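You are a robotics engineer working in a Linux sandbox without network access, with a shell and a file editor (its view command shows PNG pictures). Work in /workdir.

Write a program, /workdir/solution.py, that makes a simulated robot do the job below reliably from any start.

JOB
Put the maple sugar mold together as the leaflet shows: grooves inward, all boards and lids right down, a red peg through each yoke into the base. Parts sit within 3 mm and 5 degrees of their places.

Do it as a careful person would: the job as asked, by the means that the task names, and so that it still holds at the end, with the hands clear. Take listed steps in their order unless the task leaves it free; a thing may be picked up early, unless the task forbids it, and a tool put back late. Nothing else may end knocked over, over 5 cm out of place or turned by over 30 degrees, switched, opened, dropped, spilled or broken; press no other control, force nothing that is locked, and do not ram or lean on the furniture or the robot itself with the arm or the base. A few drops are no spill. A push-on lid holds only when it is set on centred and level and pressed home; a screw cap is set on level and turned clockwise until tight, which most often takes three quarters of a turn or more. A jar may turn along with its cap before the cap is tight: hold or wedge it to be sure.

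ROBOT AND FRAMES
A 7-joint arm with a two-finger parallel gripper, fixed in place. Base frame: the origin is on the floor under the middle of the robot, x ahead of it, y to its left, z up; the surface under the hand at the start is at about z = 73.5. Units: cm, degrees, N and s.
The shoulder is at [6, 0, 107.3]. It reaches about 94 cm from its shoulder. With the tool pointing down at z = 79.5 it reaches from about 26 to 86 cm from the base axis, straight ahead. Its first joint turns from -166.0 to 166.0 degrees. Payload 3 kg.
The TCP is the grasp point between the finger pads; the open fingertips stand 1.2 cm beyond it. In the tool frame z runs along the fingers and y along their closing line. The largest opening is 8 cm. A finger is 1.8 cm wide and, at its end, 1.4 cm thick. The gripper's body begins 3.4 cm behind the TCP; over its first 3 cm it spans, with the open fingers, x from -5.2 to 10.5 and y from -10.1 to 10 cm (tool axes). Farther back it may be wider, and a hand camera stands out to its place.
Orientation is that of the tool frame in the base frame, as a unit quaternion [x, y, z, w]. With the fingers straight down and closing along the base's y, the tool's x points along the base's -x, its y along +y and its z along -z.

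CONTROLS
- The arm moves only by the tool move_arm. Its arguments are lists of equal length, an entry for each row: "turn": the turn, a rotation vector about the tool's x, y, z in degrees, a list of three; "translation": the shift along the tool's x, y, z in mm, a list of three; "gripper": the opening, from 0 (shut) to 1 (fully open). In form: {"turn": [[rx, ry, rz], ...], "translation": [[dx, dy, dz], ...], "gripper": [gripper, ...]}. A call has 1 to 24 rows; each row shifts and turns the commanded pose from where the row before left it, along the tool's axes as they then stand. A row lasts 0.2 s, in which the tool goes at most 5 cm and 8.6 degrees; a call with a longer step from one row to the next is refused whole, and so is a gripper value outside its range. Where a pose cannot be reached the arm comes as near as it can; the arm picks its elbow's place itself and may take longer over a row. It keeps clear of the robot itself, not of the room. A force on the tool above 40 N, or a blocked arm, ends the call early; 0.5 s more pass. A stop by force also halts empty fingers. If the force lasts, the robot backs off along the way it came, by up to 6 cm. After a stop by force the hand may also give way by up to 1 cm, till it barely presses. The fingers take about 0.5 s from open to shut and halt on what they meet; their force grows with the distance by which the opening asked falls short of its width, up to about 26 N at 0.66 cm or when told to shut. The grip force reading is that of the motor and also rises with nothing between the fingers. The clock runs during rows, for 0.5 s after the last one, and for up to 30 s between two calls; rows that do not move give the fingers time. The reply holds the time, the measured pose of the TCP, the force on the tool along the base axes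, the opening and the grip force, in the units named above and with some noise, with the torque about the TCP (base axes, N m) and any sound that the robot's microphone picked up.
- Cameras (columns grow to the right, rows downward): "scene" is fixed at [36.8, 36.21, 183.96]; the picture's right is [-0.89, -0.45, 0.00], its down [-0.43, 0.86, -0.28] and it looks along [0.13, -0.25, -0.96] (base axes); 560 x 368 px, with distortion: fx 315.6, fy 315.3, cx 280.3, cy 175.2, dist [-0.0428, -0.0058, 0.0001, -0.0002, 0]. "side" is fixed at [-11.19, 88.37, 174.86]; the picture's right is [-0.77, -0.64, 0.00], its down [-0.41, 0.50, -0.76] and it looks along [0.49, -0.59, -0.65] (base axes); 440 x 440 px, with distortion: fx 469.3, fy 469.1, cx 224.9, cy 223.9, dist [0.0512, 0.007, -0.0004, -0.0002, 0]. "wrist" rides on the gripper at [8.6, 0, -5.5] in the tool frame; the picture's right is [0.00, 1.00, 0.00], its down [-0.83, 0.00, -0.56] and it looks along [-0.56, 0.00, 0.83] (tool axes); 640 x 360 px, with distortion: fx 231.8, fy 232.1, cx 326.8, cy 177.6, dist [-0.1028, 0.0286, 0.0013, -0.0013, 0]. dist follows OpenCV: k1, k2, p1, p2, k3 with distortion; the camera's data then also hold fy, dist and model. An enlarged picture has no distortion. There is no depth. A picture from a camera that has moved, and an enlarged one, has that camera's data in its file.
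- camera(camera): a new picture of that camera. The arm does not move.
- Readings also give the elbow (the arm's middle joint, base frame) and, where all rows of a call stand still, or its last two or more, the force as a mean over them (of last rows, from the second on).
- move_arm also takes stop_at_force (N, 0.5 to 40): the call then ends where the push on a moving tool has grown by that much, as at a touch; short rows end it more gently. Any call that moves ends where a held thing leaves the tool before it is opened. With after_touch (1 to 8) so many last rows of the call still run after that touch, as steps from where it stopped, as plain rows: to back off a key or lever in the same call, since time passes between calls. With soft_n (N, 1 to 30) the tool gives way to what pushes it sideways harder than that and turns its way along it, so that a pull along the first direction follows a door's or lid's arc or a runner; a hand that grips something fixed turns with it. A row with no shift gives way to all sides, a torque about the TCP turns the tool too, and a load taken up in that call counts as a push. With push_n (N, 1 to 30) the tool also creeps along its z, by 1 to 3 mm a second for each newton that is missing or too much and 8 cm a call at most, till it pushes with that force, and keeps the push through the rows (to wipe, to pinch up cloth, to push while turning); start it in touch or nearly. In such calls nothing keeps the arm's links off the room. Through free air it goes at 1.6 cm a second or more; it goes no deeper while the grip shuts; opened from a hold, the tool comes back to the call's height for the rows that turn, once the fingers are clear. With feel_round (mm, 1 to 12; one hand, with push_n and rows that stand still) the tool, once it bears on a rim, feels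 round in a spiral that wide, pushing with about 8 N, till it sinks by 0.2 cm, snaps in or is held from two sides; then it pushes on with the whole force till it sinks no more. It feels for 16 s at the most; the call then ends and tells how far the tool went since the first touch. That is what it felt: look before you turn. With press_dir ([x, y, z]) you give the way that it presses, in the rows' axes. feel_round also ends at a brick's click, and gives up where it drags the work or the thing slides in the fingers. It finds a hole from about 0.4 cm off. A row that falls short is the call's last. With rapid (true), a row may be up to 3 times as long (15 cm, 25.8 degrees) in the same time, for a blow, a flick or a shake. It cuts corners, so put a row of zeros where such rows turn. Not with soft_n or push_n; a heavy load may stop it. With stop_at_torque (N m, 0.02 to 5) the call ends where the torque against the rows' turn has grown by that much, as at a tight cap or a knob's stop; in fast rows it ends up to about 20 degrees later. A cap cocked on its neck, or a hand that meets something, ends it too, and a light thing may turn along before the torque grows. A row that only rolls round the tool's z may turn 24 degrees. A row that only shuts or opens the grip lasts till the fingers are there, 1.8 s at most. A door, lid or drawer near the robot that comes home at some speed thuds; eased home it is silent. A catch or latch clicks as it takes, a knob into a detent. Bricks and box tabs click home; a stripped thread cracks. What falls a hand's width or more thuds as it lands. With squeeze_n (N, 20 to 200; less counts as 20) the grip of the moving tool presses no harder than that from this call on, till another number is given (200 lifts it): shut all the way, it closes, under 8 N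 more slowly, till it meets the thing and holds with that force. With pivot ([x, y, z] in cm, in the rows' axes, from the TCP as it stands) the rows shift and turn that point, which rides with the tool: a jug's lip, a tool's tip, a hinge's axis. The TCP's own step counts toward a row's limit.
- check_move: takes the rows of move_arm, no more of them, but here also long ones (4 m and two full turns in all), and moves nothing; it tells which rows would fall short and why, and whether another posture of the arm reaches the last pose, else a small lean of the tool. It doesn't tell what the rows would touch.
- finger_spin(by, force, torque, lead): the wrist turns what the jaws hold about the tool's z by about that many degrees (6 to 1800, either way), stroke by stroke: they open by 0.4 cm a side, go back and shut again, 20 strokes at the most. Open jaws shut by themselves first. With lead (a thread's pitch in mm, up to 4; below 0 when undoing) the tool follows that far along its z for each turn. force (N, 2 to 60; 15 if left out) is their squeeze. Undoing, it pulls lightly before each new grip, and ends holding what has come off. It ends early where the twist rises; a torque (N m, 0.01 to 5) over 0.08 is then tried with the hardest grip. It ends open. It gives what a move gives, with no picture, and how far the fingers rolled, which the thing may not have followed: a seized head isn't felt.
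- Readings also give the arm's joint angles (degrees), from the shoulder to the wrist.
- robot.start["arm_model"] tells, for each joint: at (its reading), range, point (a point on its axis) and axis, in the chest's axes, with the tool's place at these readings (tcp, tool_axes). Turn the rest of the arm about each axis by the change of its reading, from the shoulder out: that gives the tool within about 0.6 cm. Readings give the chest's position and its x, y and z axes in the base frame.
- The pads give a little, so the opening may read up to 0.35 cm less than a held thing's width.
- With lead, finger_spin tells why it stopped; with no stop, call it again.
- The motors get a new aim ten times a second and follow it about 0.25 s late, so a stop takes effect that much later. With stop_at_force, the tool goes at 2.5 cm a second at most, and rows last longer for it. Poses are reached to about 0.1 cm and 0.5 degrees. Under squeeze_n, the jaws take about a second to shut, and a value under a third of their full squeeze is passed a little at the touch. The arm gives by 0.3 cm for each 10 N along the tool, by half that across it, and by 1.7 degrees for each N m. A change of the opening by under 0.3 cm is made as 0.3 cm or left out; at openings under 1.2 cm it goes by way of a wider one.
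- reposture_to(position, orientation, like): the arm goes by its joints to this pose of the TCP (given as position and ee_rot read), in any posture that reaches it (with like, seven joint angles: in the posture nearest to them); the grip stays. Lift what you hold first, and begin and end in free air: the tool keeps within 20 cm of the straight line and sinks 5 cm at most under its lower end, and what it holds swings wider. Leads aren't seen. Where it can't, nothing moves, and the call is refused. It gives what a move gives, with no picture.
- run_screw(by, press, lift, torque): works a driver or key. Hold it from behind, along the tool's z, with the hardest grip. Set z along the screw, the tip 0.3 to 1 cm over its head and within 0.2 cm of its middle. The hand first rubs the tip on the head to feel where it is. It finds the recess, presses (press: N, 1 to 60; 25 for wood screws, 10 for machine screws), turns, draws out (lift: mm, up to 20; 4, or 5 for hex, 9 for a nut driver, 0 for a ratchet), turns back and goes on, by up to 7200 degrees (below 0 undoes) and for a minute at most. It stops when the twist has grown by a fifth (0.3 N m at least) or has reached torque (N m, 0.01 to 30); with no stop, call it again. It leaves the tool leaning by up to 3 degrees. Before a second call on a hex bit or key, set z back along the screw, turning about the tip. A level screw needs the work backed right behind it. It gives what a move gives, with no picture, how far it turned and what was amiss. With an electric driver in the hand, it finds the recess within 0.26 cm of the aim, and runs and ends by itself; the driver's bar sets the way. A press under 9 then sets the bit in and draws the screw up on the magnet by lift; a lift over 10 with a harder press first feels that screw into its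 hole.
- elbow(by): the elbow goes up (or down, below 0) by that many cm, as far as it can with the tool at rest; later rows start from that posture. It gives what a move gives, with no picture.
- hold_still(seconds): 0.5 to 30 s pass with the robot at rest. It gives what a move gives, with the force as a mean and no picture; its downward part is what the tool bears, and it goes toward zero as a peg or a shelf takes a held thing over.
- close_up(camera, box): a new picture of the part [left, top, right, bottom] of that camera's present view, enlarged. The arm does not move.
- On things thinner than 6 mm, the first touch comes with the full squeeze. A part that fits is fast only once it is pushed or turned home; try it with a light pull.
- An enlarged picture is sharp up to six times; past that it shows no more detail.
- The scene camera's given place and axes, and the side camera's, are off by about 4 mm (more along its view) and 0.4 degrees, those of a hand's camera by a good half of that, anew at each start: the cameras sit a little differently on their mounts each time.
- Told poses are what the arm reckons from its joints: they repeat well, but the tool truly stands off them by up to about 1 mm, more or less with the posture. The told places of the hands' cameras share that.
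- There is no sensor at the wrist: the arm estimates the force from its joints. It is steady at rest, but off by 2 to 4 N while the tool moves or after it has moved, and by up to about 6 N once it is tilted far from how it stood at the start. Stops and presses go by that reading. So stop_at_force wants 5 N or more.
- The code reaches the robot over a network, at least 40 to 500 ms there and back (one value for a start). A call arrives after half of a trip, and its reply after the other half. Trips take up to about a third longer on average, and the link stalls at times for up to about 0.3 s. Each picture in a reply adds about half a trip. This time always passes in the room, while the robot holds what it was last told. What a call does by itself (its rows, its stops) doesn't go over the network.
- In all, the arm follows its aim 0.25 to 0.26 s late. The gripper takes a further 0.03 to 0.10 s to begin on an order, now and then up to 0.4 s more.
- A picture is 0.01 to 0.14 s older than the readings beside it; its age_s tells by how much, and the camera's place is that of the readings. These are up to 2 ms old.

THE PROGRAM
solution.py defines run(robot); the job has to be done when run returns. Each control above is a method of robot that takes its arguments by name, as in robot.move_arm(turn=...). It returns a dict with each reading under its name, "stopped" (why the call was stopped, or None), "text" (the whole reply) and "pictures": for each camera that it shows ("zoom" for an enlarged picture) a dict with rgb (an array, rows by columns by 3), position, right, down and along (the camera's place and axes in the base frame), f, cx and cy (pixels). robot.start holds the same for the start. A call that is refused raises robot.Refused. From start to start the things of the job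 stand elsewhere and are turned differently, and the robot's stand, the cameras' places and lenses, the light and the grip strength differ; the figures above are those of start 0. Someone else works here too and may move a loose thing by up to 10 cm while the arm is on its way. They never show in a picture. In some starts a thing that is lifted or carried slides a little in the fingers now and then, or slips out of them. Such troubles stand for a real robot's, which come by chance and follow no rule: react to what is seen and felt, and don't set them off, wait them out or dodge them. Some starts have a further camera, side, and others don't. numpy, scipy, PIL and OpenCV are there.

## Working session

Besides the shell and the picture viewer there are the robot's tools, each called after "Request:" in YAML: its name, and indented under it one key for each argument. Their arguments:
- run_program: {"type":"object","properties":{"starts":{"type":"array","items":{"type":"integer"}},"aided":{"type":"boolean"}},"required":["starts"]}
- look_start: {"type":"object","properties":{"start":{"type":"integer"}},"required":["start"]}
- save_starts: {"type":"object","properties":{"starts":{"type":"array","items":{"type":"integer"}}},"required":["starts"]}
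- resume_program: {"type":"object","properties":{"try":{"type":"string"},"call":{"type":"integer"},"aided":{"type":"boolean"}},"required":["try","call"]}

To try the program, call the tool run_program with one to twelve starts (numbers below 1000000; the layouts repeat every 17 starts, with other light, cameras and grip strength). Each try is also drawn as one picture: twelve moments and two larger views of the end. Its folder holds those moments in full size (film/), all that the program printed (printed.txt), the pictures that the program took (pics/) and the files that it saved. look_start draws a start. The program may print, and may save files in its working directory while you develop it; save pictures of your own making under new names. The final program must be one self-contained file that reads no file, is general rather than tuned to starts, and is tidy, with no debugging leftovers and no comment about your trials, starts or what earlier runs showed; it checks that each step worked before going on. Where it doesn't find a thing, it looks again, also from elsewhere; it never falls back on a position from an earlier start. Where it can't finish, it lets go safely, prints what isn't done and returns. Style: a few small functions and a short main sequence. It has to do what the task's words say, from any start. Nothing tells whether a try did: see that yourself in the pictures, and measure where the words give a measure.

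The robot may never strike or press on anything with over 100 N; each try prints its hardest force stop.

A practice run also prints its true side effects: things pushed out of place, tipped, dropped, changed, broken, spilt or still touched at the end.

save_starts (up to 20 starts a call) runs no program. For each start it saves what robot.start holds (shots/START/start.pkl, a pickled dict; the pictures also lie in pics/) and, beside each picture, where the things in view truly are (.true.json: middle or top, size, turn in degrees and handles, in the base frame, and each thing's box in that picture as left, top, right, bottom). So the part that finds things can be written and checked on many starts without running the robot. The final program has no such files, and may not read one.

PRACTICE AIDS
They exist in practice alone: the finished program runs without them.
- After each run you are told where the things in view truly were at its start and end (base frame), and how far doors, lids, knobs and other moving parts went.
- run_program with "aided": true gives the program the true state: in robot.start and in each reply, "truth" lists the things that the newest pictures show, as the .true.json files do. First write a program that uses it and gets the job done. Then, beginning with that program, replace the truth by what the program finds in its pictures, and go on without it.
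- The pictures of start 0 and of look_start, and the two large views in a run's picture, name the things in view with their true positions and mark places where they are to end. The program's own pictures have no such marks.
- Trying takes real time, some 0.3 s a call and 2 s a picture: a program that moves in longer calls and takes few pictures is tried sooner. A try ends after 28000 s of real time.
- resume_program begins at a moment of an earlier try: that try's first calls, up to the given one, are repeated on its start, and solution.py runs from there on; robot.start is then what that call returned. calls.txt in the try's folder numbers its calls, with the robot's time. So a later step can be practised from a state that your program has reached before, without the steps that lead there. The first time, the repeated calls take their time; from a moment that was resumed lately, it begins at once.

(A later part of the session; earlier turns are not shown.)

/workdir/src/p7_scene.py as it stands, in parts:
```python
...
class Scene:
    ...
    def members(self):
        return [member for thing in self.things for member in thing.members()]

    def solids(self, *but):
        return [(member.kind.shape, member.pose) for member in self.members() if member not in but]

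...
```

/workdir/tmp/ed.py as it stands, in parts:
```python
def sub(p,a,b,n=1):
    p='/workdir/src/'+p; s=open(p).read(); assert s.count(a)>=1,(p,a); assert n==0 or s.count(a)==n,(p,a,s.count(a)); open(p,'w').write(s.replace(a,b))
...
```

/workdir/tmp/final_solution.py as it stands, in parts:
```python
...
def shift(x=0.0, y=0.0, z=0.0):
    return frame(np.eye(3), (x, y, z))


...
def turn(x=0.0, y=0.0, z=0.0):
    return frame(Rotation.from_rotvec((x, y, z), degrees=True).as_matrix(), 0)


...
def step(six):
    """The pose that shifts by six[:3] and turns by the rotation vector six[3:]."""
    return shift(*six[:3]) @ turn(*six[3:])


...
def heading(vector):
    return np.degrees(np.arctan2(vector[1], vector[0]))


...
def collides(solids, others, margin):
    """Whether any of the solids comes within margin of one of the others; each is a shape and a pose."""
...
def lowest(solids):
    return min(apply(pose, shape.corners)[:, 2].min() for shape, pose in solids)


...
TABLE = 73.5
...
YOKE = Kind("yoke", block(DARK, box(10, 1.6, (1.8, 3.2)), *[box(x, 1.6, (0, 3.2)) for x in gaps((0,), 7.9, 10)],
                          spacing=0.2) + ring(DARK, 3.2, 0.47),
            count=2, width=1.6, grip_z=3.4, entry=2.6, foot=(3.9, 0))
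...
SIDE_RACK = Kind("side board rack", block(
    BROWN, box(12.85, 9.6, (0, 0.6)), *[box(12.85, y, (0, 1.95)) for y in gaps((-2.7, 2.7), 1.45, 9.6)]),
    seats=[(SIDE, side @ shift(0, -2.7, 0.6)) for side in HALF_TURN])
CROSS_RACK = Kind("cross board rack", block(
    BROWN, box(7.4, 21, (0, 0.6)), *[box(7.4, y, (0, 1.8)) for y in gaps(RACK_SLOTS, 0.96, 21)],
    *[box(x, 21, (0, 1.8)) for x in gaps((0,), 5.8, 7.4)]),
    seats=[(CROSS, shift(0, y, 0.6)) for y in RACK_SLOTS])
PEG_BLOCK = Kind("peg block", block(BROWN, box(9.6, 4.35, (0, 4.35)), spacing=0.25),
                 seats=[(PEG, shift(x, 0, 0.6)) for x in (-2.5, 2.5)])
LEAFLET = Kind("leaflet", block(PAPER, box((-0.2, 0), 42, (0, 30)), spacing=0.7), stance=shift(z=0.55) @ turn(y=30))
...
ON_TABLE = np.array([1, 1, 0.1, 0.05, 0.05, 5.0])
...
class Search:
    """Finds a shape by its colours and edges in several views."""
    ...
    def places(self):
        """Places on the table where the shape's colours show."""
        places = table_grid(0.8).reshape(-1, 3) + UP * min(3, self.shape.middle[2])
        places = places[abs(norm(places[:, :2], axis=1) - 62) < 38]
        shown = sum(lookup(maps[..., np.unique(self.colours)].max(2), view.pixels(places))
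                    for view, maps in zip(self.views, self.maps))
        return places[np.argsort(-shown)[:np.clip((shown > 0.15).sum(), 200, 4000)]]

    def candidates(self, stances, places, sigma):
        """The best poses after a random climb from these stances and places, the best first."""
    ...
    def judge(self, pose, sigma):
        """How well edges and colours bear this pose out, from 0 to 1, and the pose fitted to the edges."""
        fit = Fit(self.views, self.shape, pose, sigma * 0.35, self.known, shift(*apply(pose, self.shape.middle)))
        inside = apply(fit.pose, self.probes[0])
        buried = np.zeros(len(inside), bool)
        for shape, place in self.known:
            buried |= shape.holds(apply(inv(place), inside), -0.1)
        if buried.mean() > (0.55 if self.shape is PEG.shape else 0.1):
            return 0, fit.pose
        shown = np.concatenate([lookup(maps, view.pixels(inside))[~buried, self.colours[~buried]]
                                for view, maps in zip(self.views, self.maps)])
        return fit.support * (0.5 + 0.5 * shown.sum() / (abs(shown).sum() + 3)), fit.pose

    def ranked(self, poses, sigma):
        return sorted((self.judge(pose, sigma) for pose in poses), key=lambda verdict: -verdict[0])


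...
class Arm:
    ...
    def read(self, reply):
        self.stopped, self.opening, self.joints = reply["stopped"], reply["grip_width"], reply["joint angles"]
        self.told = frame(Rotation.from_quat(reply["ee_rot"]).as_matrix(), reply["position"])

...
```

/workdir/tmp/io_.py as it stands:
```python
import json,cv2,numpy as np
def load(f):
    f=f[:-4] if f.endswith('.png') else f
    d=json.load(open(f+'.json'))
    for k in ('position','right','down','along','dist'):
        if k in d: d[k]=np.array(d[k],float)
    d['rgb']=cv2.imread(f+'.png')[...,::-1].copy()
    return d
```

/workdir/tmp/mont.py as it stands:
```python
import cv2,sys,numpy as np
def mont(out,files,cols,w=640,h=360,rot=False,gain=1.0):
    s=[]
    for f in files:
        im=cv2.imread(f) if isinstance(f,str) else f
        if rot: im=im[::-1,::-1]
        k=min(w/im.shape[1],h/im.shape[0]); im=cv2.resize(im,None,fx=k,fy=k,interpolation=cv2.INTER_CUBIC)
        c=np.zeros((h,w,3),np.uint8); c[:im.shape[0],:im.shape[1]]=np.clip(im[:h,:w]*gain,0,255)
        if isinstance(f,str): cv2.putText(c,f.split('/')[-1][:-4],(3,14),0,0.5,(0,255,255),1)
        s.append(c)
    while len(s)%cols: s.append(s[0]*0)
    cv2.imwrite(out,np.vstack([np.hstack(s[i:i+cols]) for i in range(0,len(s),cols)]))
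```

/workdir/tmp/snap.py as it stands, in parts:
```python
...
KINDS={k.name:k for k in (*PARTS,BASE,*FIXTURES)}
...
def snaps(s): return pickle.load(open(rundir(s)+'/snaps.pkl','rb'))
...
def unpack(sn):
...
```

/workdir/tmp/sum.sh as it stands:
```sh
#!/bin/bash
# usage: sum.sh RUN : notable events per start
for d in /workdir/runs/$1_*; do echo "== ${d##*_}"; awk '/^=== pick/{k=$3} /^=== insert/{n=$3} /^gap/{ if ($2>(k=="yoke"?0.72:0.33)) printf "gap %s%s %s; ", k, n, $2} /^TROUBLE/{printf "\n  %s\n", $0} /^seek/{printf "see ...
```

Request:
run_program:
  starts: [303,211]

```text
start 303: the program ran to its end; ended at 1336 s after 688 calls; force stops 0; side effects: none; picture: runs/039_start303/film.png
truly, at the start (base frame, cm): sugar mold base middle [66.0, 12.5, 74.7], turned -84.0 degrees; grooved side board middle [71.1, 48.7, 76.9], turned -98.0 degrees; grooved side board middle [65.7, 49.4, 76.9], turned 82.0 degrees; cross board middle [54.1, 52.7, 76.5], turned -100.0 degrees; cross board middle [53.3, 48.5, 76.5], turned -100.0 degrees; cross board middle [52.6, 44.4, 76.5], turned -100.0 degrees; cross board middle [51.8, 40.3, 76.5], turned -100.0 degrees; cross board middle [51.1, 36.1, 76.5], turned -100.0 degrees; dark yoke middle [49.5, -0.2, 75.1], turned 0.0 degrees; red peg middle [54.3, -30.5, 78.4], turned -118.0 degrees; dark yoke middle [51.7, -13.3, 75.1], turned -71.0 degrees; red peg middle [58.7, -32.9, 78.4], turned -118.0 degrees; press lid middle [61.9, -9.8, 75.3], turned -75.0 degrees; press lid middle [67.9, -25.2, 75.3], turned -92.0 degrees; press lid middle [72.4, -10.0, 75.3], turned 104.0 degrees; press lid middle [77.1, -20.8, 75.3], turned -80.0 degrees
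truly, at the end (base frame, cm): sugar mold base middle [66.0, 12.5, 74.7], turned -84.0 degrees; grooved side board middle [69.1, 12.8, 77.9], turned -84.0 degrees; grooved side board middle [62.8, 12.1, 77.9], turned 96.0 degrees; cross board middle [67.1, 2.1, 78.3], turned 96.0 degrees; cross board middle [66.6, 7.3, 78.3], turned 96.0 degrees; cross board middle [66.1, 12.5, 78.3], turned 96.0 degrees; cross board middle [65.5, 17.6, 78.3], turned 96.0 degrees; cross board middle [65.0, 22.8, 78.3], turned 96.0 degrees; dark yoke middle [64.7, 24.7, 79.7], turned -84.0 degrees; red peg middle [64.7, 24.7, 79.1], turned -24.0 degrees; dark yoke middle [67.2, 0.0, 79.7], turned -84.0 degrees; red peg middle [67.2, 0.0, 79.1], turned -54.0 degrees; press lid middle [65.8, 14.9, 81.7], turned -84.0 degrees; press lid middle [66.2, 9.8, 81.7], turned -84.0 degrees; press lid middle [65.2, 20.2, 81.7], turned 96.0 degrees; press lid middle [66.8, 4.6, 81.7], turned -84.0 degrees
235 2 the cross board is not where it was
843 9 the peg is not where it was
done 15 [] 1335.9

start 211: the program ran to its end; ended at 921 s after 590 calls; force stops 0; side effects: none; picture: runs/039_start211/film.png
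truly, at the start (base frame, cm): sugar mold base middle [73.2, 12.5, 74.7], turned -91.0 degrees; grooved side board middle [81.0, 47.9, 76.9], turned -84.0 degrees; grooved side board middle [75.6, 47.3, 76.9], turned 96.0 degrees; cross board middle [60.7, 52.5, 76.5], turned -85.0 degrees; cross board middle [61.1, 48.3, 76.5], turned -85.0 degrees; cross board middle [61.4, 44.1, 76.5], turned -85.0 degrees; cross board middle [61.8, 39.9, 76.5], turned -85.0 degrees; cross board middle [62.1, 35.8, 76.5], turned -85.0 degrees; dark yoke middle [56.6, 0.4, 75.1], turned -83.0 degrees; red peg middle [63.0, -31.4, 78.4], turned -67.0 degrees; dark yoke middle [57.8, -19.4, 75.1], turned -80.0 degrees; red peg middle [67.6, -29.4, 78.4], turned -67.0 degrees; press lid middle [65.7, -9.4, 75.3], turned -123.0 degrees; press lid middle [72.1, -21.4, 75.3], turned -91.0 degrees; press lid middle [76.4, -10.8, 75.3], turned 70.0 degrees; press lid middle [90.3, -18.7, 75.3], turned -74.0 degrees
truly, at the end (base frame, cm): sugar mold base middle [73.2, 12.3, 74.7], turned -91.0 degrees; grooved side board middle [76.3, 12.2, 77.9], turned -90.0 degrees; grooved side board middle [70.0, 12.2, 77.9], turned 89.0 degrees; cross board middle [73.3, 22.6, 78.3], turned -90.0 degrees; cross board middle [73.3, 17.4, 78.3], turned -91.0 degrees; cross board middle [73.2, 12.2, 78.3], turned -91.0 degrees; cross board middle [73.2, 7.0, 78.3], turned -91.0 degrees; cross board middle [73.1, 1.9, 78.3], turned -91.0 degrees; dark yoke middle [73.3, 24.5, 79.7], turned -91.0 degrees; red peg middle [73.1, -0.2, 79.1], turned -30.0 degrees; dark yoke middle [73.1, -0.2, 79.7], turned -90.0 degrees; red peg middle [73.3, 24.6, 79.1], turned -25.0 degrees; press lid middle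 [73.3, 19.9, 81.7], turned -90.0 degrees; press lid middle [73.1, 4.4, 81.7], turned -91.0 degrees; press lid middle [73.3, 14.8, 81.7], turned 90.0 degrees; press lid middle [73.2, 9.5, 81.7], turned -91.0 degrees
799 14 the lid does not go in
done 15 [] 920.6
```

```bash
cd /workdir; cp tmp/final_solution.py solution.py; bash tmp/sum.sh 039; grep -h "^seek\|FORGOT\|find peg" runs/039_*/log.txt | cut -c1-120
```

```text
== start211
gap peg9 1.05; set; 
  TROUBLE the lid does not go in 799.30

== start303
seek cross 12; 
  TROUBLE the cross board is not where it was 235.10
seek cross 6; seek peg 12; seek peg 12; seek peg 6; seek peg 6; seek peg 6; 
  TROUBLE the peg is not where it was 843.70
seek peg 12; seek peg 6; seek peg 6; seek peg 6; seek peg 6; 
find peg block [0, 1] 0.54 [ 65.37 -30.52 73.82 -0.07 -0.13 -157.7 ]
FORGOT cross board rack
FORGOT peg block
find peg block [0, 1] 0.37 [ 56.58 -31.82 73.29 -0.04 0.07 -27.67]
find peg block [0, 1] 0.49 [ 56.55 -31.77 73.29 -0.03 0.12 152.75]
FORGOT cross board rack
seek cross board 12 [69.28 11.32 75.9 ] 0.48 [ 52.45 32.49 77.55 22.14 115.13 48.38]
seek cross board 6 [52.46 44.59 76.44] 0.73 [ 52.59 44.46 79.01 178.87 -16.13 -0.52]
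FORGOT peg block
seek peg 12 [64.6 24.84 77.45] 0.54 [ 72.81 14.22 85.87 -110.89 -37.99 -81.98]
seek peg 12 [64.6 24.84 77.45] 0.41 [ 80.1 13.37 82.25 67.54 106.26 -16.52]
seek peg 6 [82.74 4. 77.35] 0.31 [ 83.48 -0.73 74.16 -41.78 62.42 119.95]
seek peg 6 [82.19 12.52 80.23] 0.32 [ 80.97 10.39 77.94 -55.95 117.06 59.83]
seek peg 6 [ 58.86 -32.81 78.2 ] 0.54 [ 54.36 -30.57 74.27 -0.03 -0.36 45.7 ]
seek peg 12 [74.56 16.18 77.45] 0.22 [ 82.74 16.37 80.21 26.12 -105.98 105.85]
seek peg 6 [83.27 14.38 78. ] 0.37 [ 81.8 17.7 80.03 66.81 -118.18 73.2 ]
seek peg 6 [81.67 11.67 81.11] 0.31 [ 82.07 17.45 80.47 114.84 -64.08 16.47]
seek peg 6 [82.62 3.66 77.07] 0.40 [ 82.65 6.89 74.21 10.94 -82.78 141.6 ]
seek peg 6 [ 58.81 -32.93 78.22] 0.59 [ 58.72 -32.92 74.22 -0. 0.04 150.34]
```

```bash
cd /workdir/runs; grep -n "=== pick lid" 039_start211/log.txt 032_start211/log.txt | cut -c1-200; n=$(grep -n "=== pick lid" 039_start211/log.txt | sed -n 4p | cut -d: -f1); sed -n "$n,$((n+16))p" 039_start211/log.txt | cut -c1-170
```

```text
039_start211/log.txt:301:=== pick lid [ 65.7 -9.27 73.5 -0. -0. -34.02] grip [ 0. 0. 3. 0. -0. 90.] 0.00 1.80 4.20 [64.81 0. -0. ] 644.80
039_start211/log.txt:318:=== pick lid [ 76.32 -10.57 73.5 -0. 0. 159.6 ] grip [ 0. 0. 3. -0. -0. -90.] -0.00 1.80 4.20 [78.15 0. -0. ] 681.60
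039_start211/log.txt:334:=== pick lid [ 72.02 -21.25 73.5 -0. 0. -0.75] grip [ 0. 0. 3. 0. -0. 0.] 0.00 1.80 4.20 [17.09 0. -0. ] 716.30
039_start211/log.txt:352:=== pick lid [ 90.29 -18.46 73.5 -0. 0. -164.09] grip [ 0. 0. 3.22 34.35 -0. 176.69] 10.00 1.80 4.20 [ 29.88 1.96 -23.98] 748.10
039_start211/log.txt:391:=== pick lid [ 61.28 7.79 73.5 0. -0. 160.21] grip [ 0. 0. 3. 0. -0. 180.] 0.00 1.80 4.20 [-27.81 -0. -0. ] 838.80
032_start211/log.txt:304:=== pick lid [ 65.71 -9.3 73.5 0. 0. -34.03] grip [ 0. 0. 3. 0. -0. 90.] 0.00 1.80 4.20 [64.82 0. -0. ] 654.80
032_start211/log.txt:321:=== pick lid [ 76.34 -10.59 73.5 0. 0. -20.68] grip [ 0. 0. 3. 0. -0. 90.] 0.00 1.80 4.20 [77.88 0. -0. ] 686.60
032_start211/log.txt:338:=== pick lid [ 72.01 -21.27 73.5 0. 0. -0.68] grip [ 0. 0. 3. 0. -0. 0.] 0.00 1.80 4.20 [17.19 0. -0. ] 723.10
032_start211/log.txt:356:=== pick lid [ 90.32 -18.51 73.5 0. 0. -164.8 ] grip [ 0. 0. 3.3 46.59 -0. 173.87] 0.00 1.80 4.20 [ 27.58 13.89 -26.59] 755.30
=== pick lid [ 90.29 -18.46 73.5 -0. 0. -164.09] grip [ 0. 0. 3.22 34.35 -0. 176.69] 10.00 1.80 4.20 [ 29.88 1.96 -23.98] 748.10
confirm lid 0.65 248 [ 0.14 -0.13 0.14 -0.04 -0. 0.25] #60
settle 3 [[-0.2, 0.2]]
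grip 1.69 39.40 [0.5, 0.6, 7.5]
=== insert 13 761.40
hold 0.38 137 [-0.49 -0.02 -0.24 -0.14 -3.64 -7.53] 1.69 #61
=== insert 13 767.20
hold 0.31 141 [-0.52 -0.04 -0.2 -0.13 -2.45 -7.2 ] 1.69 #62
wide hold 0.35 142 [-0.55 -0. -0.14 0.1 -0.97 -7.83] #62
=== insert 13 771.10
hold 0.13 136 [-0.29 0.02 -0.26 0.08 2.89 -6.7 ] 1.69 #63
wide hold 0.29 140 [-0.08 -0.02 -0.43 0.45 7.57 0.03] #63
=== insert 13 774.90
hold 0.21 138 [-0.13 -0.01 -0.47 -0.02 1.79 -7.75] 1.69 #64
wide hold 0.41 67 [ 3.02 -0.05 1.94 0.26 2.14 -0.86] #64
=== insert 13 778.70
hold 0.19 137 [-0.02 0. -0.6 0. 2.48 -3.78] 1.69 #65
```

```bash
cd /workdir/tmp; cat > t63.py <<'E'
from snap import *
from multiprocessing import Pool
def one(d):
    S=pickle.load(open(d+'/snaps.pkl','rb')); sv=[s for s in S if s['what']=='survey']; out=[]
    sc,V=unpack(sv[1]); V0=unpack(sv[0])[1]
    for kind in (PEG_BLOCK,SIDE_RACK,CROSS_RACK,LEAFLET,YOKE):
        t=[t for t in sc.things if t.kind is kind][0]
        r=[]
        for W in (V0,V):
            s=Search(W,sc.tint,t.whole,sc.solids(*t.members())); C=s.candidates([kind.stance],s.places(),ON_TABLE)
            a=s.ranked(C,ON_TABLE)[0]
            flat=[shift(*p[:2,3],TABLE)@turn(z=heading((p@inv(kind.stance))[:,0]))@kind.stance if kind is not LEAFLET else p for p in [a[1]]]
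            b=s.ranked(flat,ON_TABLE)[0]; r+=[a[0],b[0]]
        out.append(r)
    return out
if __name__=='__main__':
    D=sorted(glob.glob('/workdir/runs/03[0-39]_start*'))
    with Pool(2) as P: R=np.array(P.map(one,D))
    for i,k in enumerate(('peg','side','cross','leaf','yoke')):
        print(k,'min',R[:,i].min(0),'2nd',np.sort(R[:,i],0)[1],'med',np.median(R[:,i],0),'best-of-two min',R[:,i,:2].max(1).min().round(2),R[:,i,2:].max(1).min().round(2))
E
time OMP_NUM_THREADS=1 python3 t63.py
```

```text
multiprocessing.pool.RemoteTraceback: 
"""
Traceback (most recent call last):
  File "/workdir/tmp/t63.py", line 7, in one
    t=[t for t in sc.things if t.kind is kind][0]
      ~~~~~~~~~~~~~~~~~~~~~~~~~~~~~~~~~~~~~~~~^^^
IndexError: list index out of range
"""

The above exception was the direct cause of the following exception:

Traceback (most recent call last):
  File "/workdir/tmp/t63.py", line 18, in <module>
    with Pool(2) as P: R=np.array(P.map(one,D))
                                  ~~~~~^^^^^^^
IndexError: list index out of range

real	3m46.014s
user	7m22.150s
sys	0m1.556s
```

```bash
cd /workdir/tmp; cat ov.py; n=352; sed -n "369,392p" ../runs/039_start211/log.txt | cut -c1-170; python3 - <<'E'
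import pickle,cv2,numpy as np
P=pickle.load(open('/workdir/runs/039_start211/overlays.pkl','rb'))
ims=[cv2.imdecode(P[i],1) for i in (60,61,62,63)]
cv2.imwrite('a.png',np.vstack([np.hstack(ims[:2]),np.hstack(ims[2:])]))
E
```

```text
import sys,pickle,cv2,glob
from mont import mont
d=sorted(glob.glob('/workdir/runs/*'+sys.argv[1]))[-1]
L=pickle.load(open(d+'/overlays.pkl','rb')); ims=[]
for a in sys.argv[2:]:
    if a.lstrip('-').isdigit():
        im=cv2.imdecode(L[int(a)],1); cv2.putText(im,a,(3,14),0,0.5,(0,255,255),1); ims.append(im)
    else: ims.append(sorted(glob.glob(d+'/pics/*'+a.split(':')[0]+'*.png'))[int(a.split(':')[1]) if ':' in a else -1])
mont('/workdir/tmp/a.png',ims,2 if len(ims)>1 else 1)
wide hold 0.27 137 [-0.46 0.15 -0.25 0.15 -3.88 -7.09] #65
=== insert 13 782.50
hold 0.32 139 [-0.52 -0.04 -0.21 -0.1 -2.49 -7.27] 1.69 #66
=== set down [ 61. 8. 73.5 0. 0. 150. ] [-38.09 -13.78 -17.47]
hold 0.28 139 [-0.54 0.03 -0.15 -0.05 -1.72 -7.6 ] 1.69 #67
settle 1 [[-0.4, 0.9], [-0.3, 0.7]]
down [-0.1 0. -0.24 0.12 0.14 -0.08] [-0.8, -0.4, 4.9] [35.8, 36.7, -27.8, 131.5, -26.9, -1.1, 72.1]
TROUBLE the lid does not go in 799.30
confirm base 0.83 6091 [-0.11 0.01 -0.04 -0.05 0.09 0.12]
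confirm side board rack 0.90 1316 [-0.01 -0.06 0.08 -0.01 0.08 0.12]
confirm cross board rack 0.92 1801 [-0.03 -0.05 0.13 -0.07 0.03 0.05]
confirm peg block 0.90 423 [ 0.03 -0.08 -0.04 -0.04 0. -0.41]
confirm leaflet 0.94 267 [ 0.02 0.07 -0.03 -0.02 -0.01 -0.1 ]
confirm lid 0.80 713 [ 0.28 -0.21 0. -0.01 0. 10.21]
snap 10 survey
snap 11 inspect
confirm base 0.84 2116 [ 0.12 -0.04 0.08 -0.2 0.03 -0.04]
sits 14 0.72 473 [ 0.03 0.01 0.04 -0.52 -0.98 -0.28] 0.12 #68
sits 12 0.71 445 [ 0.07 -0.05 0.1 0.44 -1.01 -0.08] 0.20 #68
sits 11 0.68 405 [ 0.05 -0.06 0.1 0.81 -0.17 0.05] 0.16 #68
sits 10 0.74 111 [ 0.05 -0.03 0.01 -0.18 0.12 -0.02] 0.07 #68
sits 9 0.85 110 [ 0.03 -0.06 0.1 0.08 1. -0. ] 0.17 #68
=== pick lid [ 61.28 7.79 73.5 0. -0. 160.21] grip [ 0. 0. 3. 0. -0. 180.] 0.00 1.80 4.20 [-27.81 -0. -0. ] 838.80
confirm lid 0.69 202 [ 0.12 0.02 0.11 0.03 -0.02 1.53] #69
```

View /workdir/tmp/a.png

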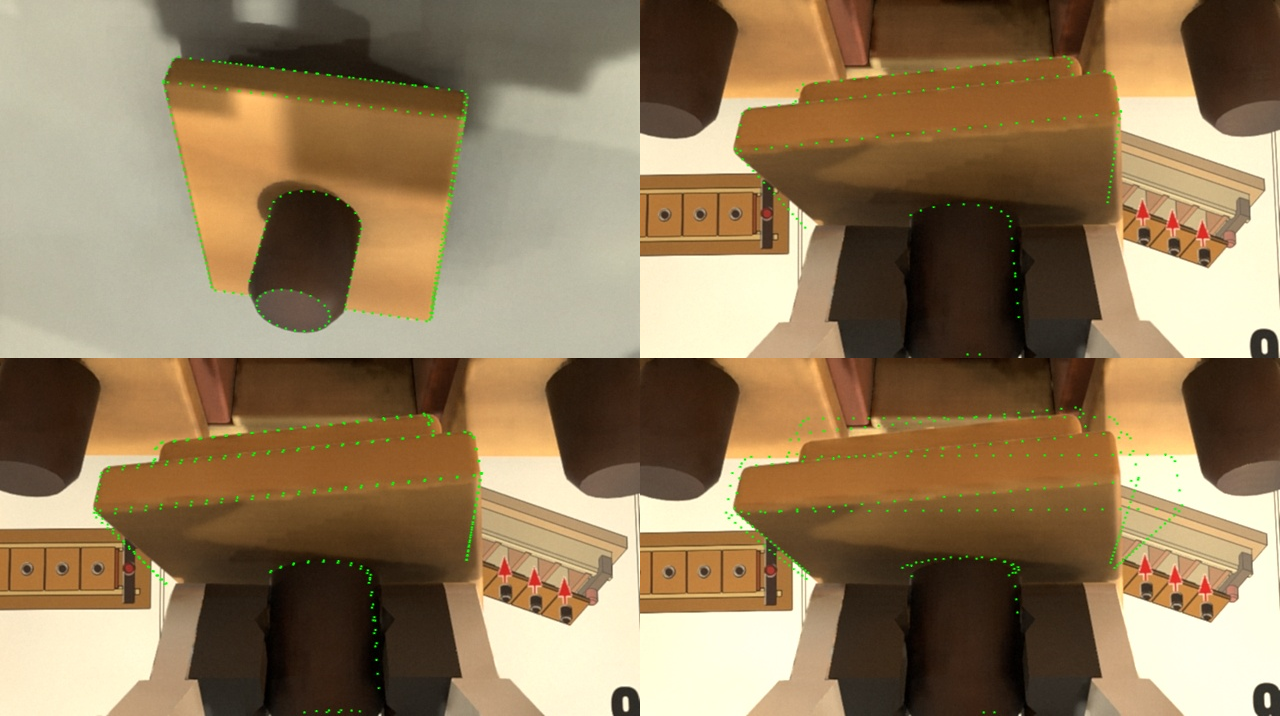

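```bash
cd /workdir/tmp; sed -i 's/        t=\[t for t in sc.things if t.kind is kind\]\[0\]/        t=([t for t in sc.things if t.kind is kind]+[t for t in unpack(sv[2])[0].things if t.kind is kind])[0]/' t63.py; time OMP_NUM_THREADS=1 python3 t63.py
```

```text
peg min [0.22 0.14 0.58 0.39] 2nd [0.35 0.2  0.62 0.58] med [0.62 0.57 0.74 0.74] best-of-two min 0.22 0.58
side min [0.49 0.42 0.66 0.65] 2nd [0.54 0.44 0.67 0.67] med [0.67 0.67 0.74 0.74] best-of-two min 0.49 0.66
cross min [0.5  0.48 0.63 0.63] 2nd [0.51 0.49 0.73 0.73] med [0.76 0.74 0.8  0.79] best-of-two min 0.5 0.63
leaf min [0.53 0.49 0.8  0.79] 2nd [0.55 0.56 0.8  0.8 ] med [0.79 0.8  0.89 0.89] best-of-two min 0.53 0.8
yoke min [0.4  0.34 0.68 0.68] 2nd [0.45 0.4  0.69 0.69] med [0.72 0.67 0.78 0.78] best-of-two min 0.4 0.68
real	4m28.025s
user	8m12.289s
sys	0m1.821s
```

```bash
cd /workdir/tmp; cat > t64.py <<'E'
from snap import *
import re
for d in sorted(glob.glob('/workdir/runs/0[23]*_start*')):
    try: L=open(d+'/log.txt').read().split('\n'); S=None
    except FileNotFoundError: continue
    if d.split('/')[-1]<'026': continue
    for i,l in enumerate(L):
        m=re.match(r'seek (.*?) [\d.]+ \[.*?\] ([\d.]+) \[(.*?)\]',l)
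        if m and float(m[2])>0.45 and L[i+1].startswith('snap'):
            S=S or pickle.load(open(d+'/snaps.pkl','rb')); sn=S[int(L[i+1].split()[1])]; sn=dict(sn,views=[]); sc,_=unpack(sn)
            k=KINDS[m[1]]; p=step(np.array(m[3].split(),float)); h=lowest([(k.shape,p)])-TABLE
            if h>0.6:
                nxt=[x for x in L[i:] if x.startswith(('TROUBLE','=== insert','=== set'))][:1]
                print(d[-12:],m[1],m[2],'h',round(h,1),[collides([(k.shape,p)],sc.solids(),g) for g in (0.3,0.6,1)],nxt[0][:40] if nxt else '')
E
python3 t64.py | awk '{c[$0]++; if(c[$0]==1) print}' | tail -40
```

```text
026_start104 cross board 0.82 h 4.7 [True, True, True] === insert 3 423.40
029_start123 cross board 0.75 h 1.9 [True, True, True] === set down [60. 7. 73.5 0. 0. 0. ] [82
031_start201 cross board 0.73 h 0.8 [True, True, True] === insert 4 409.40
031_start203 yoke 0.80 h 2.5 [True, True, True] === set down [ 59. 9. 73.5 0. 0. -15. ] 
033_start214 yoke 0.60 h 4.7 [True, True, True] === insert 7 528.80
034_start202 side board 0.90 h 2.1 [True, True, True] === set down [ 58.21 5.64 74.4 -62.78 -4
034_start202 peg 0.71 h 1.2 [True, True, True] === insert 9 1069.10
034_start205 cross board 0.75 h 0.6 [True, True, True] === insert 3 534.00
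034_start208 side board 0.96 h 2.0 [True, True, True] === insert 0 157.60
036_start216 side board 0.82 h 1.6 [True, True, True] TROUBLE the side board had to be pulled 
036_start216 side board 0.80 h 1.6 [True, True, True] TROUBLE the side board had to be pulled 
039_start303 cross board 0.73 h 0.7 [True, True, True] === insert 6 331.70
039_start303 peg 0.54 h 9.6 [False, False, False] TROUBLE the peg is not where it was 843.
039_start303 peg 0.54 h 1.1 [True, True, True] TROUBLE the peg is not where it was 843.
039_start303 peg 0.59 h 1.1 [True, True, True] === insert 9 1029.10
```

```bash
cd /workdir/tmp; python3 - <<'E'
from ed import *
sub('p5_search.py','''        return fit.support * (0.5 + 0.5 * shown.sum() / (abs(shown).sum() + 3)), fit.pose
''','''        solid = [(self.shape, fit.pose)]
        weight = 0.5 if lowest(solid) < TABLE + 1 or collides(solid, self.known, 1) else 0.3
        return weight * fit.support * (1 + shown.sum() / (abs(shown).sum() + 3)), fit.pose
''')
sub('p5_search.py','''"""How well edges and colours bear this pose out, from 0 to 1, and the pose fitted to the edges."""''','''"""How well edges and colours bear this pose out (0 to 1, less in mid-air), and the pose fitted to them."""''')
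E
python3 final.py; python3 lint.py; cp final_solution.py ../solution.py; cp -r ../src src_040; cd ..; python3 -c "import solution"
```

```text
1704 lines; longest 120
unused def run
over120 0
```

Request:
run_program:
  starts: [306,307,308,309,310,311]

```text
start 306: the program ran to its end; ended at 880 s after 533 calls; force stops 0; side effects: none; picture: runs/040_start306/film.png
truly, at the start (base frame, cm): sugar mold base middle [63.4, 6.3, 74.7], turned 119.0 degrees; grooved side board middle [73.2, 41.0, 76.9], turned -97.0 degrees; grooved side board middle [67.9, 41.7, 76.9], turned 83.0 degrees; cross board middle [54.4, 46.2, 76.5], turned -101.0 degrees; cross board middle [53.5, 42.1, 76.5], turned -101.0 degrees; cross board middle [52.7, 38.0, 76.5], turned -101.0 degrees; cross board middle [51.9, 33.9, 76.5], turned -101.0 degrees; cross board middle [51.1, 29.7, 76.5], turned -101.0 degrees; dark yoke middle [48.7, -14.7, 75.1], turned -63.0 degrees; red peg middle [50.5, -33.3, 78.4], turned -119.0 degrees; dark yoke middle [56.1, -24.2, 75.1], turned -49.0 degrees; red peg middle [54.9, -35.7, 78.4], turned -119.0 degrees; press lid middle [67.5, -16.7, 75.3], turned -88.0 degrees; press lid middle [67.4, -28.1, 75.3], turned -91.0 degrees; press lid middle [81.8, -16.8, 75.3], turned -75.0 degrees; press lid middle [79.4, -28.9, 75.3], turned -57.0 degrees
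truly, at the end (base frame, cm): sugar mold base middle [63.5, 6.3, 74.7], turned 119.0 degrees; grooved side board middle [66.2, 7.9, 77.9], turned -61.0 degrees; grooved side board middle [60.7, 4.7, 77.9], turned 119.0 degrees; cross board middle [68.7, -2.8, 78.3], turned 120.0 degrees; cross board middle [66.1, 1.8, 78.3], turned 120.0 degrees; cross board middle [63.6, 6.3, 78.3], turned 120.0 degrees; cross board middle [61.0, 10.8, 78.3], turned 120.0 degrees; cross board middle [58.4, 15.4, 78.3], turned -60.0 degrees; dark yoke middle [69.5, -4.6, 79.7], turned -60.0 degrees; red peg middle [57.4, 17.0, 79.1], turned -30.0 degrees; dark yoke middle [57.4, 17.0, 79.7], turned -60.0 degrees; red peg middle [69.5, -4.5, 79.1], turned -61.0 degrees; press lid middle [59.6, 13.1, 81.7], turned -61.0 degrees; press lid middle [64.8, 3.9, 81.7], turned -60.0 degrees; press lid middle [62.4, 8.5, 81.7], turned -60.0 degrees; press lid middle [67.3, -0.6, 81.7], turned -61.0 degrees
The mold is put together.

start 307: the program ran to its end; ended at 1029 s after 548 calls; force stops 0; side effects: none; picture: runs/040_start307/film.png
truly, at the start (base frame, cm): sugar mold base middle [60.7, 9.2, 74.7], turned 22.0 degrees; grooved side board middle [75.6, 39.9, 76.9], turned -78.0 degrees; grooved side board middle [70.3, 38.7, 76.9], turned 102.0 degrees; cross board middle [58.3, 41.2, 76.5], turned -83.0 degrees; cross board middle [58.8, 37.1, 76.5], turned -83.0 degrees; cross board middle [59.2, 32.9, 76.5], turned -83.0 degrees; cross board middle [59.7, 28.7, 76.5], turned -83.0 degrees; cross board middle [60.2, 24.5, 76.5], turned -83.0 degrees; dark yoke middle [55.3, -6.7, 75.1], turned -117.0 degrees; red peg middle [53.8, -26.9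, 78.4], turned -68.0 degrees; dark yoke middle [49.3, -18.9, 75.1], turned -85.0 degrees; red peg middle [58.5, -25.0, 78.4], turned -68.0 degrees; press lid middle [68.1, -13.3, 75.3], turned -82.0 degrees; press lid middle [68.2, -22.0, 75.3], turned -90.0 degrees; press lid middle [76.7, -9.2, 75.3], turned -101.0 degrees; press lid middle [79.5, -22.2, 75.3], turned -53.0 degrees
truly, at the end (base frame, cm): sugar mold base middle [60.5, 9.1, 74.7], turned 22.0 degrees; grooved side board middle [61.7, 6.1, 77.9], turned -158.0 degrees; grooved side board middle [59.2, 12.0, 77.9], turned 23.0 degrees; cross board middle [50.8, 5.2, 78.3], turned 22.0 degrees; cross board middle [55.7, 7.1, 78.3], turned 22.0 degrees; cross board middle [60.4, 9.2, 78.3], turned 23.0 degrees; cross board middle [65.3, 11.1, 78.3], turned 23.0 degrees; cross board middle [70.0, 13.2, 78.3], turned 23.0 degrees; dark yoke middle [71.9, 13.8, 79.7], turned 23.0 degrees; red peg middle [48.9, 4.3, 79.1], turned -68.0 degrees; dark yoke middle [48.9, 4.4, 79.7], turned 23.0 degrees; red peg middle [71.9, 13.8, 79.1], turned -38.0 degrees; press lid middle [58.2, 8.1, 81.7], turned 22.0 degrees; press lid middle [62.9, 10.1, 81.7], turned 23.0 degrees; press lid middle [53.3, 6.0, 81.7], turned 23.0 degrees; press lid middle [67.6, 12.2, 81.7], turned 22.0 degrees
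The mold is put together.

start 308: the program ran to its end; ended at 824 s after 509 calls; force stops 0; side effects: none; picture: runs/040_start308/film.png
truly, at the start (base frame, cm): sugar mold base middle [62.2, 18.8, 74.7], turned -159.0 degrees; grooved side board middle [74.4, 55.3, 76.9], turned -69.0 degrees; grooved side board middle [69.3, 53.4, 76.9], turned 111.0 degrees; cross board middle [51.6, 52.1, 76.5], turned -90.0 degrees; cross board middle [51.6, 47.9, 76.5], turned -90.0 degrees; cross board middle [51.6, 43.7, 76.5], turned -90.0 degrees; cross board middle [51.6, 39.5, 76.5], turned -90.0 degrees; cross board middle [51.6, 35.3, 76.5], turned -90.0 degrees; dark yoke middle [49.3, -5.3, 75.1], turned -77.0 degrees; red peg middle [52.2, -24.3, 78.4], turned -60.0 degrees; dark yoke middle [49.6, -12.9, 75.1], turned -119.0 degrees; red peg middle [56.5, -21.7, 78.4], turned -60.0 degrees; press lid middle [69.1, 0.6, 75.3], turned -91.0 degrees; press lid middle [67.7, -7.7, 75.3], turned -115.0 degrees; press lid middle [79.5, -8.5, 75.3], turned -81.0 degrees; press lid middle [74.4, -18.1, 75.3], turned 81.0 degrees
truly, at the end (base frame, cm): sugar mold base middle [61.9, 18.6, 74.7], turned -159.0 degrees; grooved side board middle [62.9, 15.7, 77.9], turned -158.0 degrees; grooved side board middle [60.6, 21.5, 77.9], turned 21.0 degrees; cross board middle [66.6, 20.5, 78.3], turned -158.0 degrees; cross board middle [61.8, 18.6, 78.3], turned -159.0 degrees; cross board middle [52.1, 14.8, 78.3], turned 21.0 degrees; cross board middle [57.0, 16.7, 78.3], turned 21.0 degrees; cross board middle [71.4, 22.4, 78.3], turned 21.0 degrees; dark yoke middle [50.2, 14.0, 79.7], turned 21.0 degrees; red peg middle [50.3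, 14.0, 79.1], turned -39.0 degrees; dark yoke middle [73.3, 23.0, 79.7], turned 21.0 degrees; red peg middle [73.3, 23.0, 79.1], turned -39.0 degrees; press lid middle [54.5, 15.7, 81.7], turned -158.0 degrees; press lid middle [59.3, 17.6, 81.7], turned -158.0 degrees; press lid middle [64.3, 19.6, 81.7], turned 21.0 degrees; press lid middle [69.1, 21.5, 81.7], turned -158.0 degrees
The mold is put together.

start 309: the program ran to its end; ended at 844 s after 498 calls; force stops 0; side effects: none; picture: runs/040_start309/film.png
truly, at the start (base frame, cm): sugar mold base middle [53.9, -26.1, 74.7], turned 126.0 degrees; grooved side board middle [84.5, -16.2, 76.9], turned -137.0 degrees; grooved side board middle [80.7, -12.2, 76.9], turned 43.0 degrees; cross board middle [69.2, 5.3, 76.5], turned -142.0 degrees; cross board middle [65.9, 2.7, 76.5], turned -142.0 degrees; cross board middle [62.6, 0.1, 76.5], turned -142.0 degrees; cross board middle [59.3, -2.5, 76.5], turned -142.0 degrees; cross board middle [56.0, -5.1, 76.5], turned -142.0 degrees; dark yoke middle [29.3, -27.8, 75.1], turned 128.0 degrees; red peg middle [20.4, -44.9, 78.4], turned -116.0 degrees; dark yoke middle [25.0, -36.9, 75.1], turned -146.0 degrees; red peg middle [24.9, -47.0, 78.4], turned -116.0 degrees; press lid middle [38.8, -37.1, 75.3], turned -161.0 degrees; press lid middle [38.5, -51.6, 75.3], turned -130.0 degrees; press lid middle [47.9, -49.8, 75.3], turned -153.0 degrees; press lid middle [50.1, -60.7, 75.3], turned 0.0 degrees
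truly, at the end (base frame, cm): sugar mold base middle [53.9, -26.0, 74.7], turned 126.0 degrees; grooved side board middle [51.3, -27.9, 77.9], turned 126.0 degrees; grooved side board middle [56.4, -24.2, 77.9], turned -54.0 degrees; cross board middle [50.9, -21.8, 78.3], turned 126.0 degrees; cross board middle [53.9, -25.9, 78.3], turned 127.0 degrees; cross board middle [57.0, -30.2, 78.3], turned 126.0 degrees; cross board middle [60.0, -34.4, 78.3], turned 126.0 degrees; cross board middle [47.8, -17.5, 78.3], turned 127.0 degrees; dark yoke middle [46.5, -16.0, 79.7], turned 126.0 degrees; red peg middle [46.6, -16.0, 79.1], turned -84.0 degrees; dark yoke middle [61.1, -36.1, 79.7], turned -54.0 degrees; red peg middle [61.1, -36.0, 79.1], turned -84.0 degrees; press lid middle [49.3, -19.8, 81.7], turned -54.0 degrees; press lid middle [52.4, -23.9, 81.7], turned -54.0 degrees; press lid middle [55.5, -28.1, 81.7], turned -54.0 degrees; press lid middle [58.5, -32.4, 81.7], turned -54.0 degrees
The mold is put together.

start 310: the program ran to its end; ended at 1017 s after 617 calls; force stops 0; side effects: none; picture: runs/040_start310/film.png
truly, at the start (base frame, cm): sugar mold base middle [56.1, 22.1, 74.7], turned 32.0 degrees; grooved side board middle [70.5, 56.6, 76.9], turned -78.0 degrees; grooved side board middle [65.2, 55.5, 76.9], turned 102.0 degrees; cross board middle [54.8, 59.1, 76.5], turned -97.0 degrees; cross board middle [54.3, 54.9, 76.5], turned -97.0 degrees; cross board middle [53.8, 50.7, 76.5], turned -97.0 degrees; cross board middle [53.3, 46.5, 76.5], turned -97.0 degrees; cross board middle [52.8, 42.4, 76.5], turned -97.0 degrees; dark yoke middle [46.3, 3.3, 75.1], turned -107.0 degrees; red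 peg middle [46.5, -20.6, 78.4], turned -99.0 degrees; dark yoke middle [48.0, -6.6, 75.1], turned -158.0 degrees; red peg middle [51.4, -21.5, 78.4], turned -99.0 degrees; press lid middle [62.4, -2.4, 75.3], turned -102.0 degrees; press lid middle [58.8, -11.5, 75.3], turned -109.0 degrees; press lid middle [71.3, -2.0, 75.3], turned -84.0 degrees; press lid middle [77.1, -11.3, 75.3], turned -117.0 degrees
truly, at the end (base frame, cm): sugar mold base middle [56.0, 22.0, 74.7], turned 32.0 degrees; grooved side board middle [57.7, 19.2, 77.9], turned -148.0 degrees; grooved side board middle [54.3, 24.6, 77.9], turned 32.0 degrees; cross board middle [64.8, 27.4, 78.3], turned -148.0 degrees; cross board middle [60.4, 24.6, 78.3], turned -148.0 degrees; cross board middle [56.1, 21.9, 78.3], turned -148.0 degrees; cross board middle [51.6, 19.1, 78.3], turned -148.0 degrees; cross board middle [47.2, 16.3, 78.3], turned -148.0 degrees; dark yoke middle [45.5, 15.4, 79.7], turned -148.0 degrees; red peg middle [45.5, 15.3, 79.1], turned -55.0 degrees; dark yoke middle [66.5, 28.4, 79.7], turned -148.0 degrees; red peg middle [66.5, 28.5, 79.1], turned -28.0 degrees; press lid middle [58.2, 23.3, 81.7], turned -148.0 degrees; press lid middle [53.7, 20.5, 81.7], turned -149.0 degrees; press lid middle [62.6, 26.1, 81.7], turned 32.0 degrees; press lid middle [49.4, 17.8, 81.7], turned -148.0 degrees
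Looking again, because the lid is not where it was.
Looking again, because the lid fell out of the fingers.
Looking again, because the lid fell out of the fingers.
The mold is put together.

start 311: the program ran to its end; ended at 993 s after 521 calls; force stops 0; side effects: none; picture: runs/040_start311/film.png
truly, at the start (base frame, cm): sugar mold base middle [55.8, -33.0, 74.7], turned -124.0 degrees; grooved side board middle [86.8, -16.6, 76.9], turned -134.0 degrees; grooved side board middle [83.0, -12.8, 76.9], turned 46.0 degrees; cross board middle [66.7, 5.1, 76.5], turned -123.0 degrees; cross board middle [64.4, 1.6, 76.5], turned -123.0 degrees; cross board middle [62.2, -1.9, 76.5], turned -123.0 degrees; cross board middle [59.9, -5.5, 76.5], turned -123.0 degrees; cross board middle [57.6, -9.0, 76.5], turned -123.0 degrees; dark yoke middle [35.2, -32.3, 75.1], turned 159.0 degrees; red peg middle [25.1, -63.7, 78.4], turned -96.0 degrees; dark yoke middle [23.6, -43.2, 75.1], turned -122.0 degrees; red peg middle [30.0, -64.2, 78.4], turned -96.0 degrees; press lid middle [39.7, -47.9, 75.3], turned -128.0 degrees; press lid middle [34.8, -56.3, 75.3], turned -142.0 degrees; press lid middle [46.2, -54.7, 75.3], turned -135.0 degrees; press lid middle [50.8, -69.1, 75.3], turned -143.0 degrees
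truly, at the end (base frame, cm): sugar mold base middle [55.7, -33.2, 74.7], turned -124.0 degrees; grooved side board middle [58.3, -35.0, 77.9], turned -124.0 degrees; grooved side board middle [53.0, -31.5, 77.9], turned 56.0 degrees; cross board middle [61.5, -24.6, 78.3], turned -124.0 degrees; cross board middle [58.6, -28.9, 78.3], turned -124.0 degrees; cross board middle [55.7, -33.2, 78.3], turned -124.0 degrees; cross board middle [52.8, -37.5, 78.3], turned -124.0 degrees; cross board middle [49.9, -41.9, 78.3], turned -124.0 degrees; dark yoke middle [62.5, -23.0, 79.7], turned 56.0 degrees; red peg middle [48.7, -43.5, 79.1], turned -93.0 degrees; dark yoke middle [48.7, -43.6, 79.7], turned -124.0 degrees; red peg middle [62.5, -23.0, 79.1], turned -63.0 degrees; press lid middle [60.0, -26.8, 81.7], turned -124.0 degrees; press lid middle [51.3, -39.6, 81.7], turned -124.0 degrees; press lid middle [57.1, -30.9, 81.7], turned -124.0 degrees; press lid middle [54.3, -35.4, 81.7], turned -124.0 degrees
The mold is put together.
```

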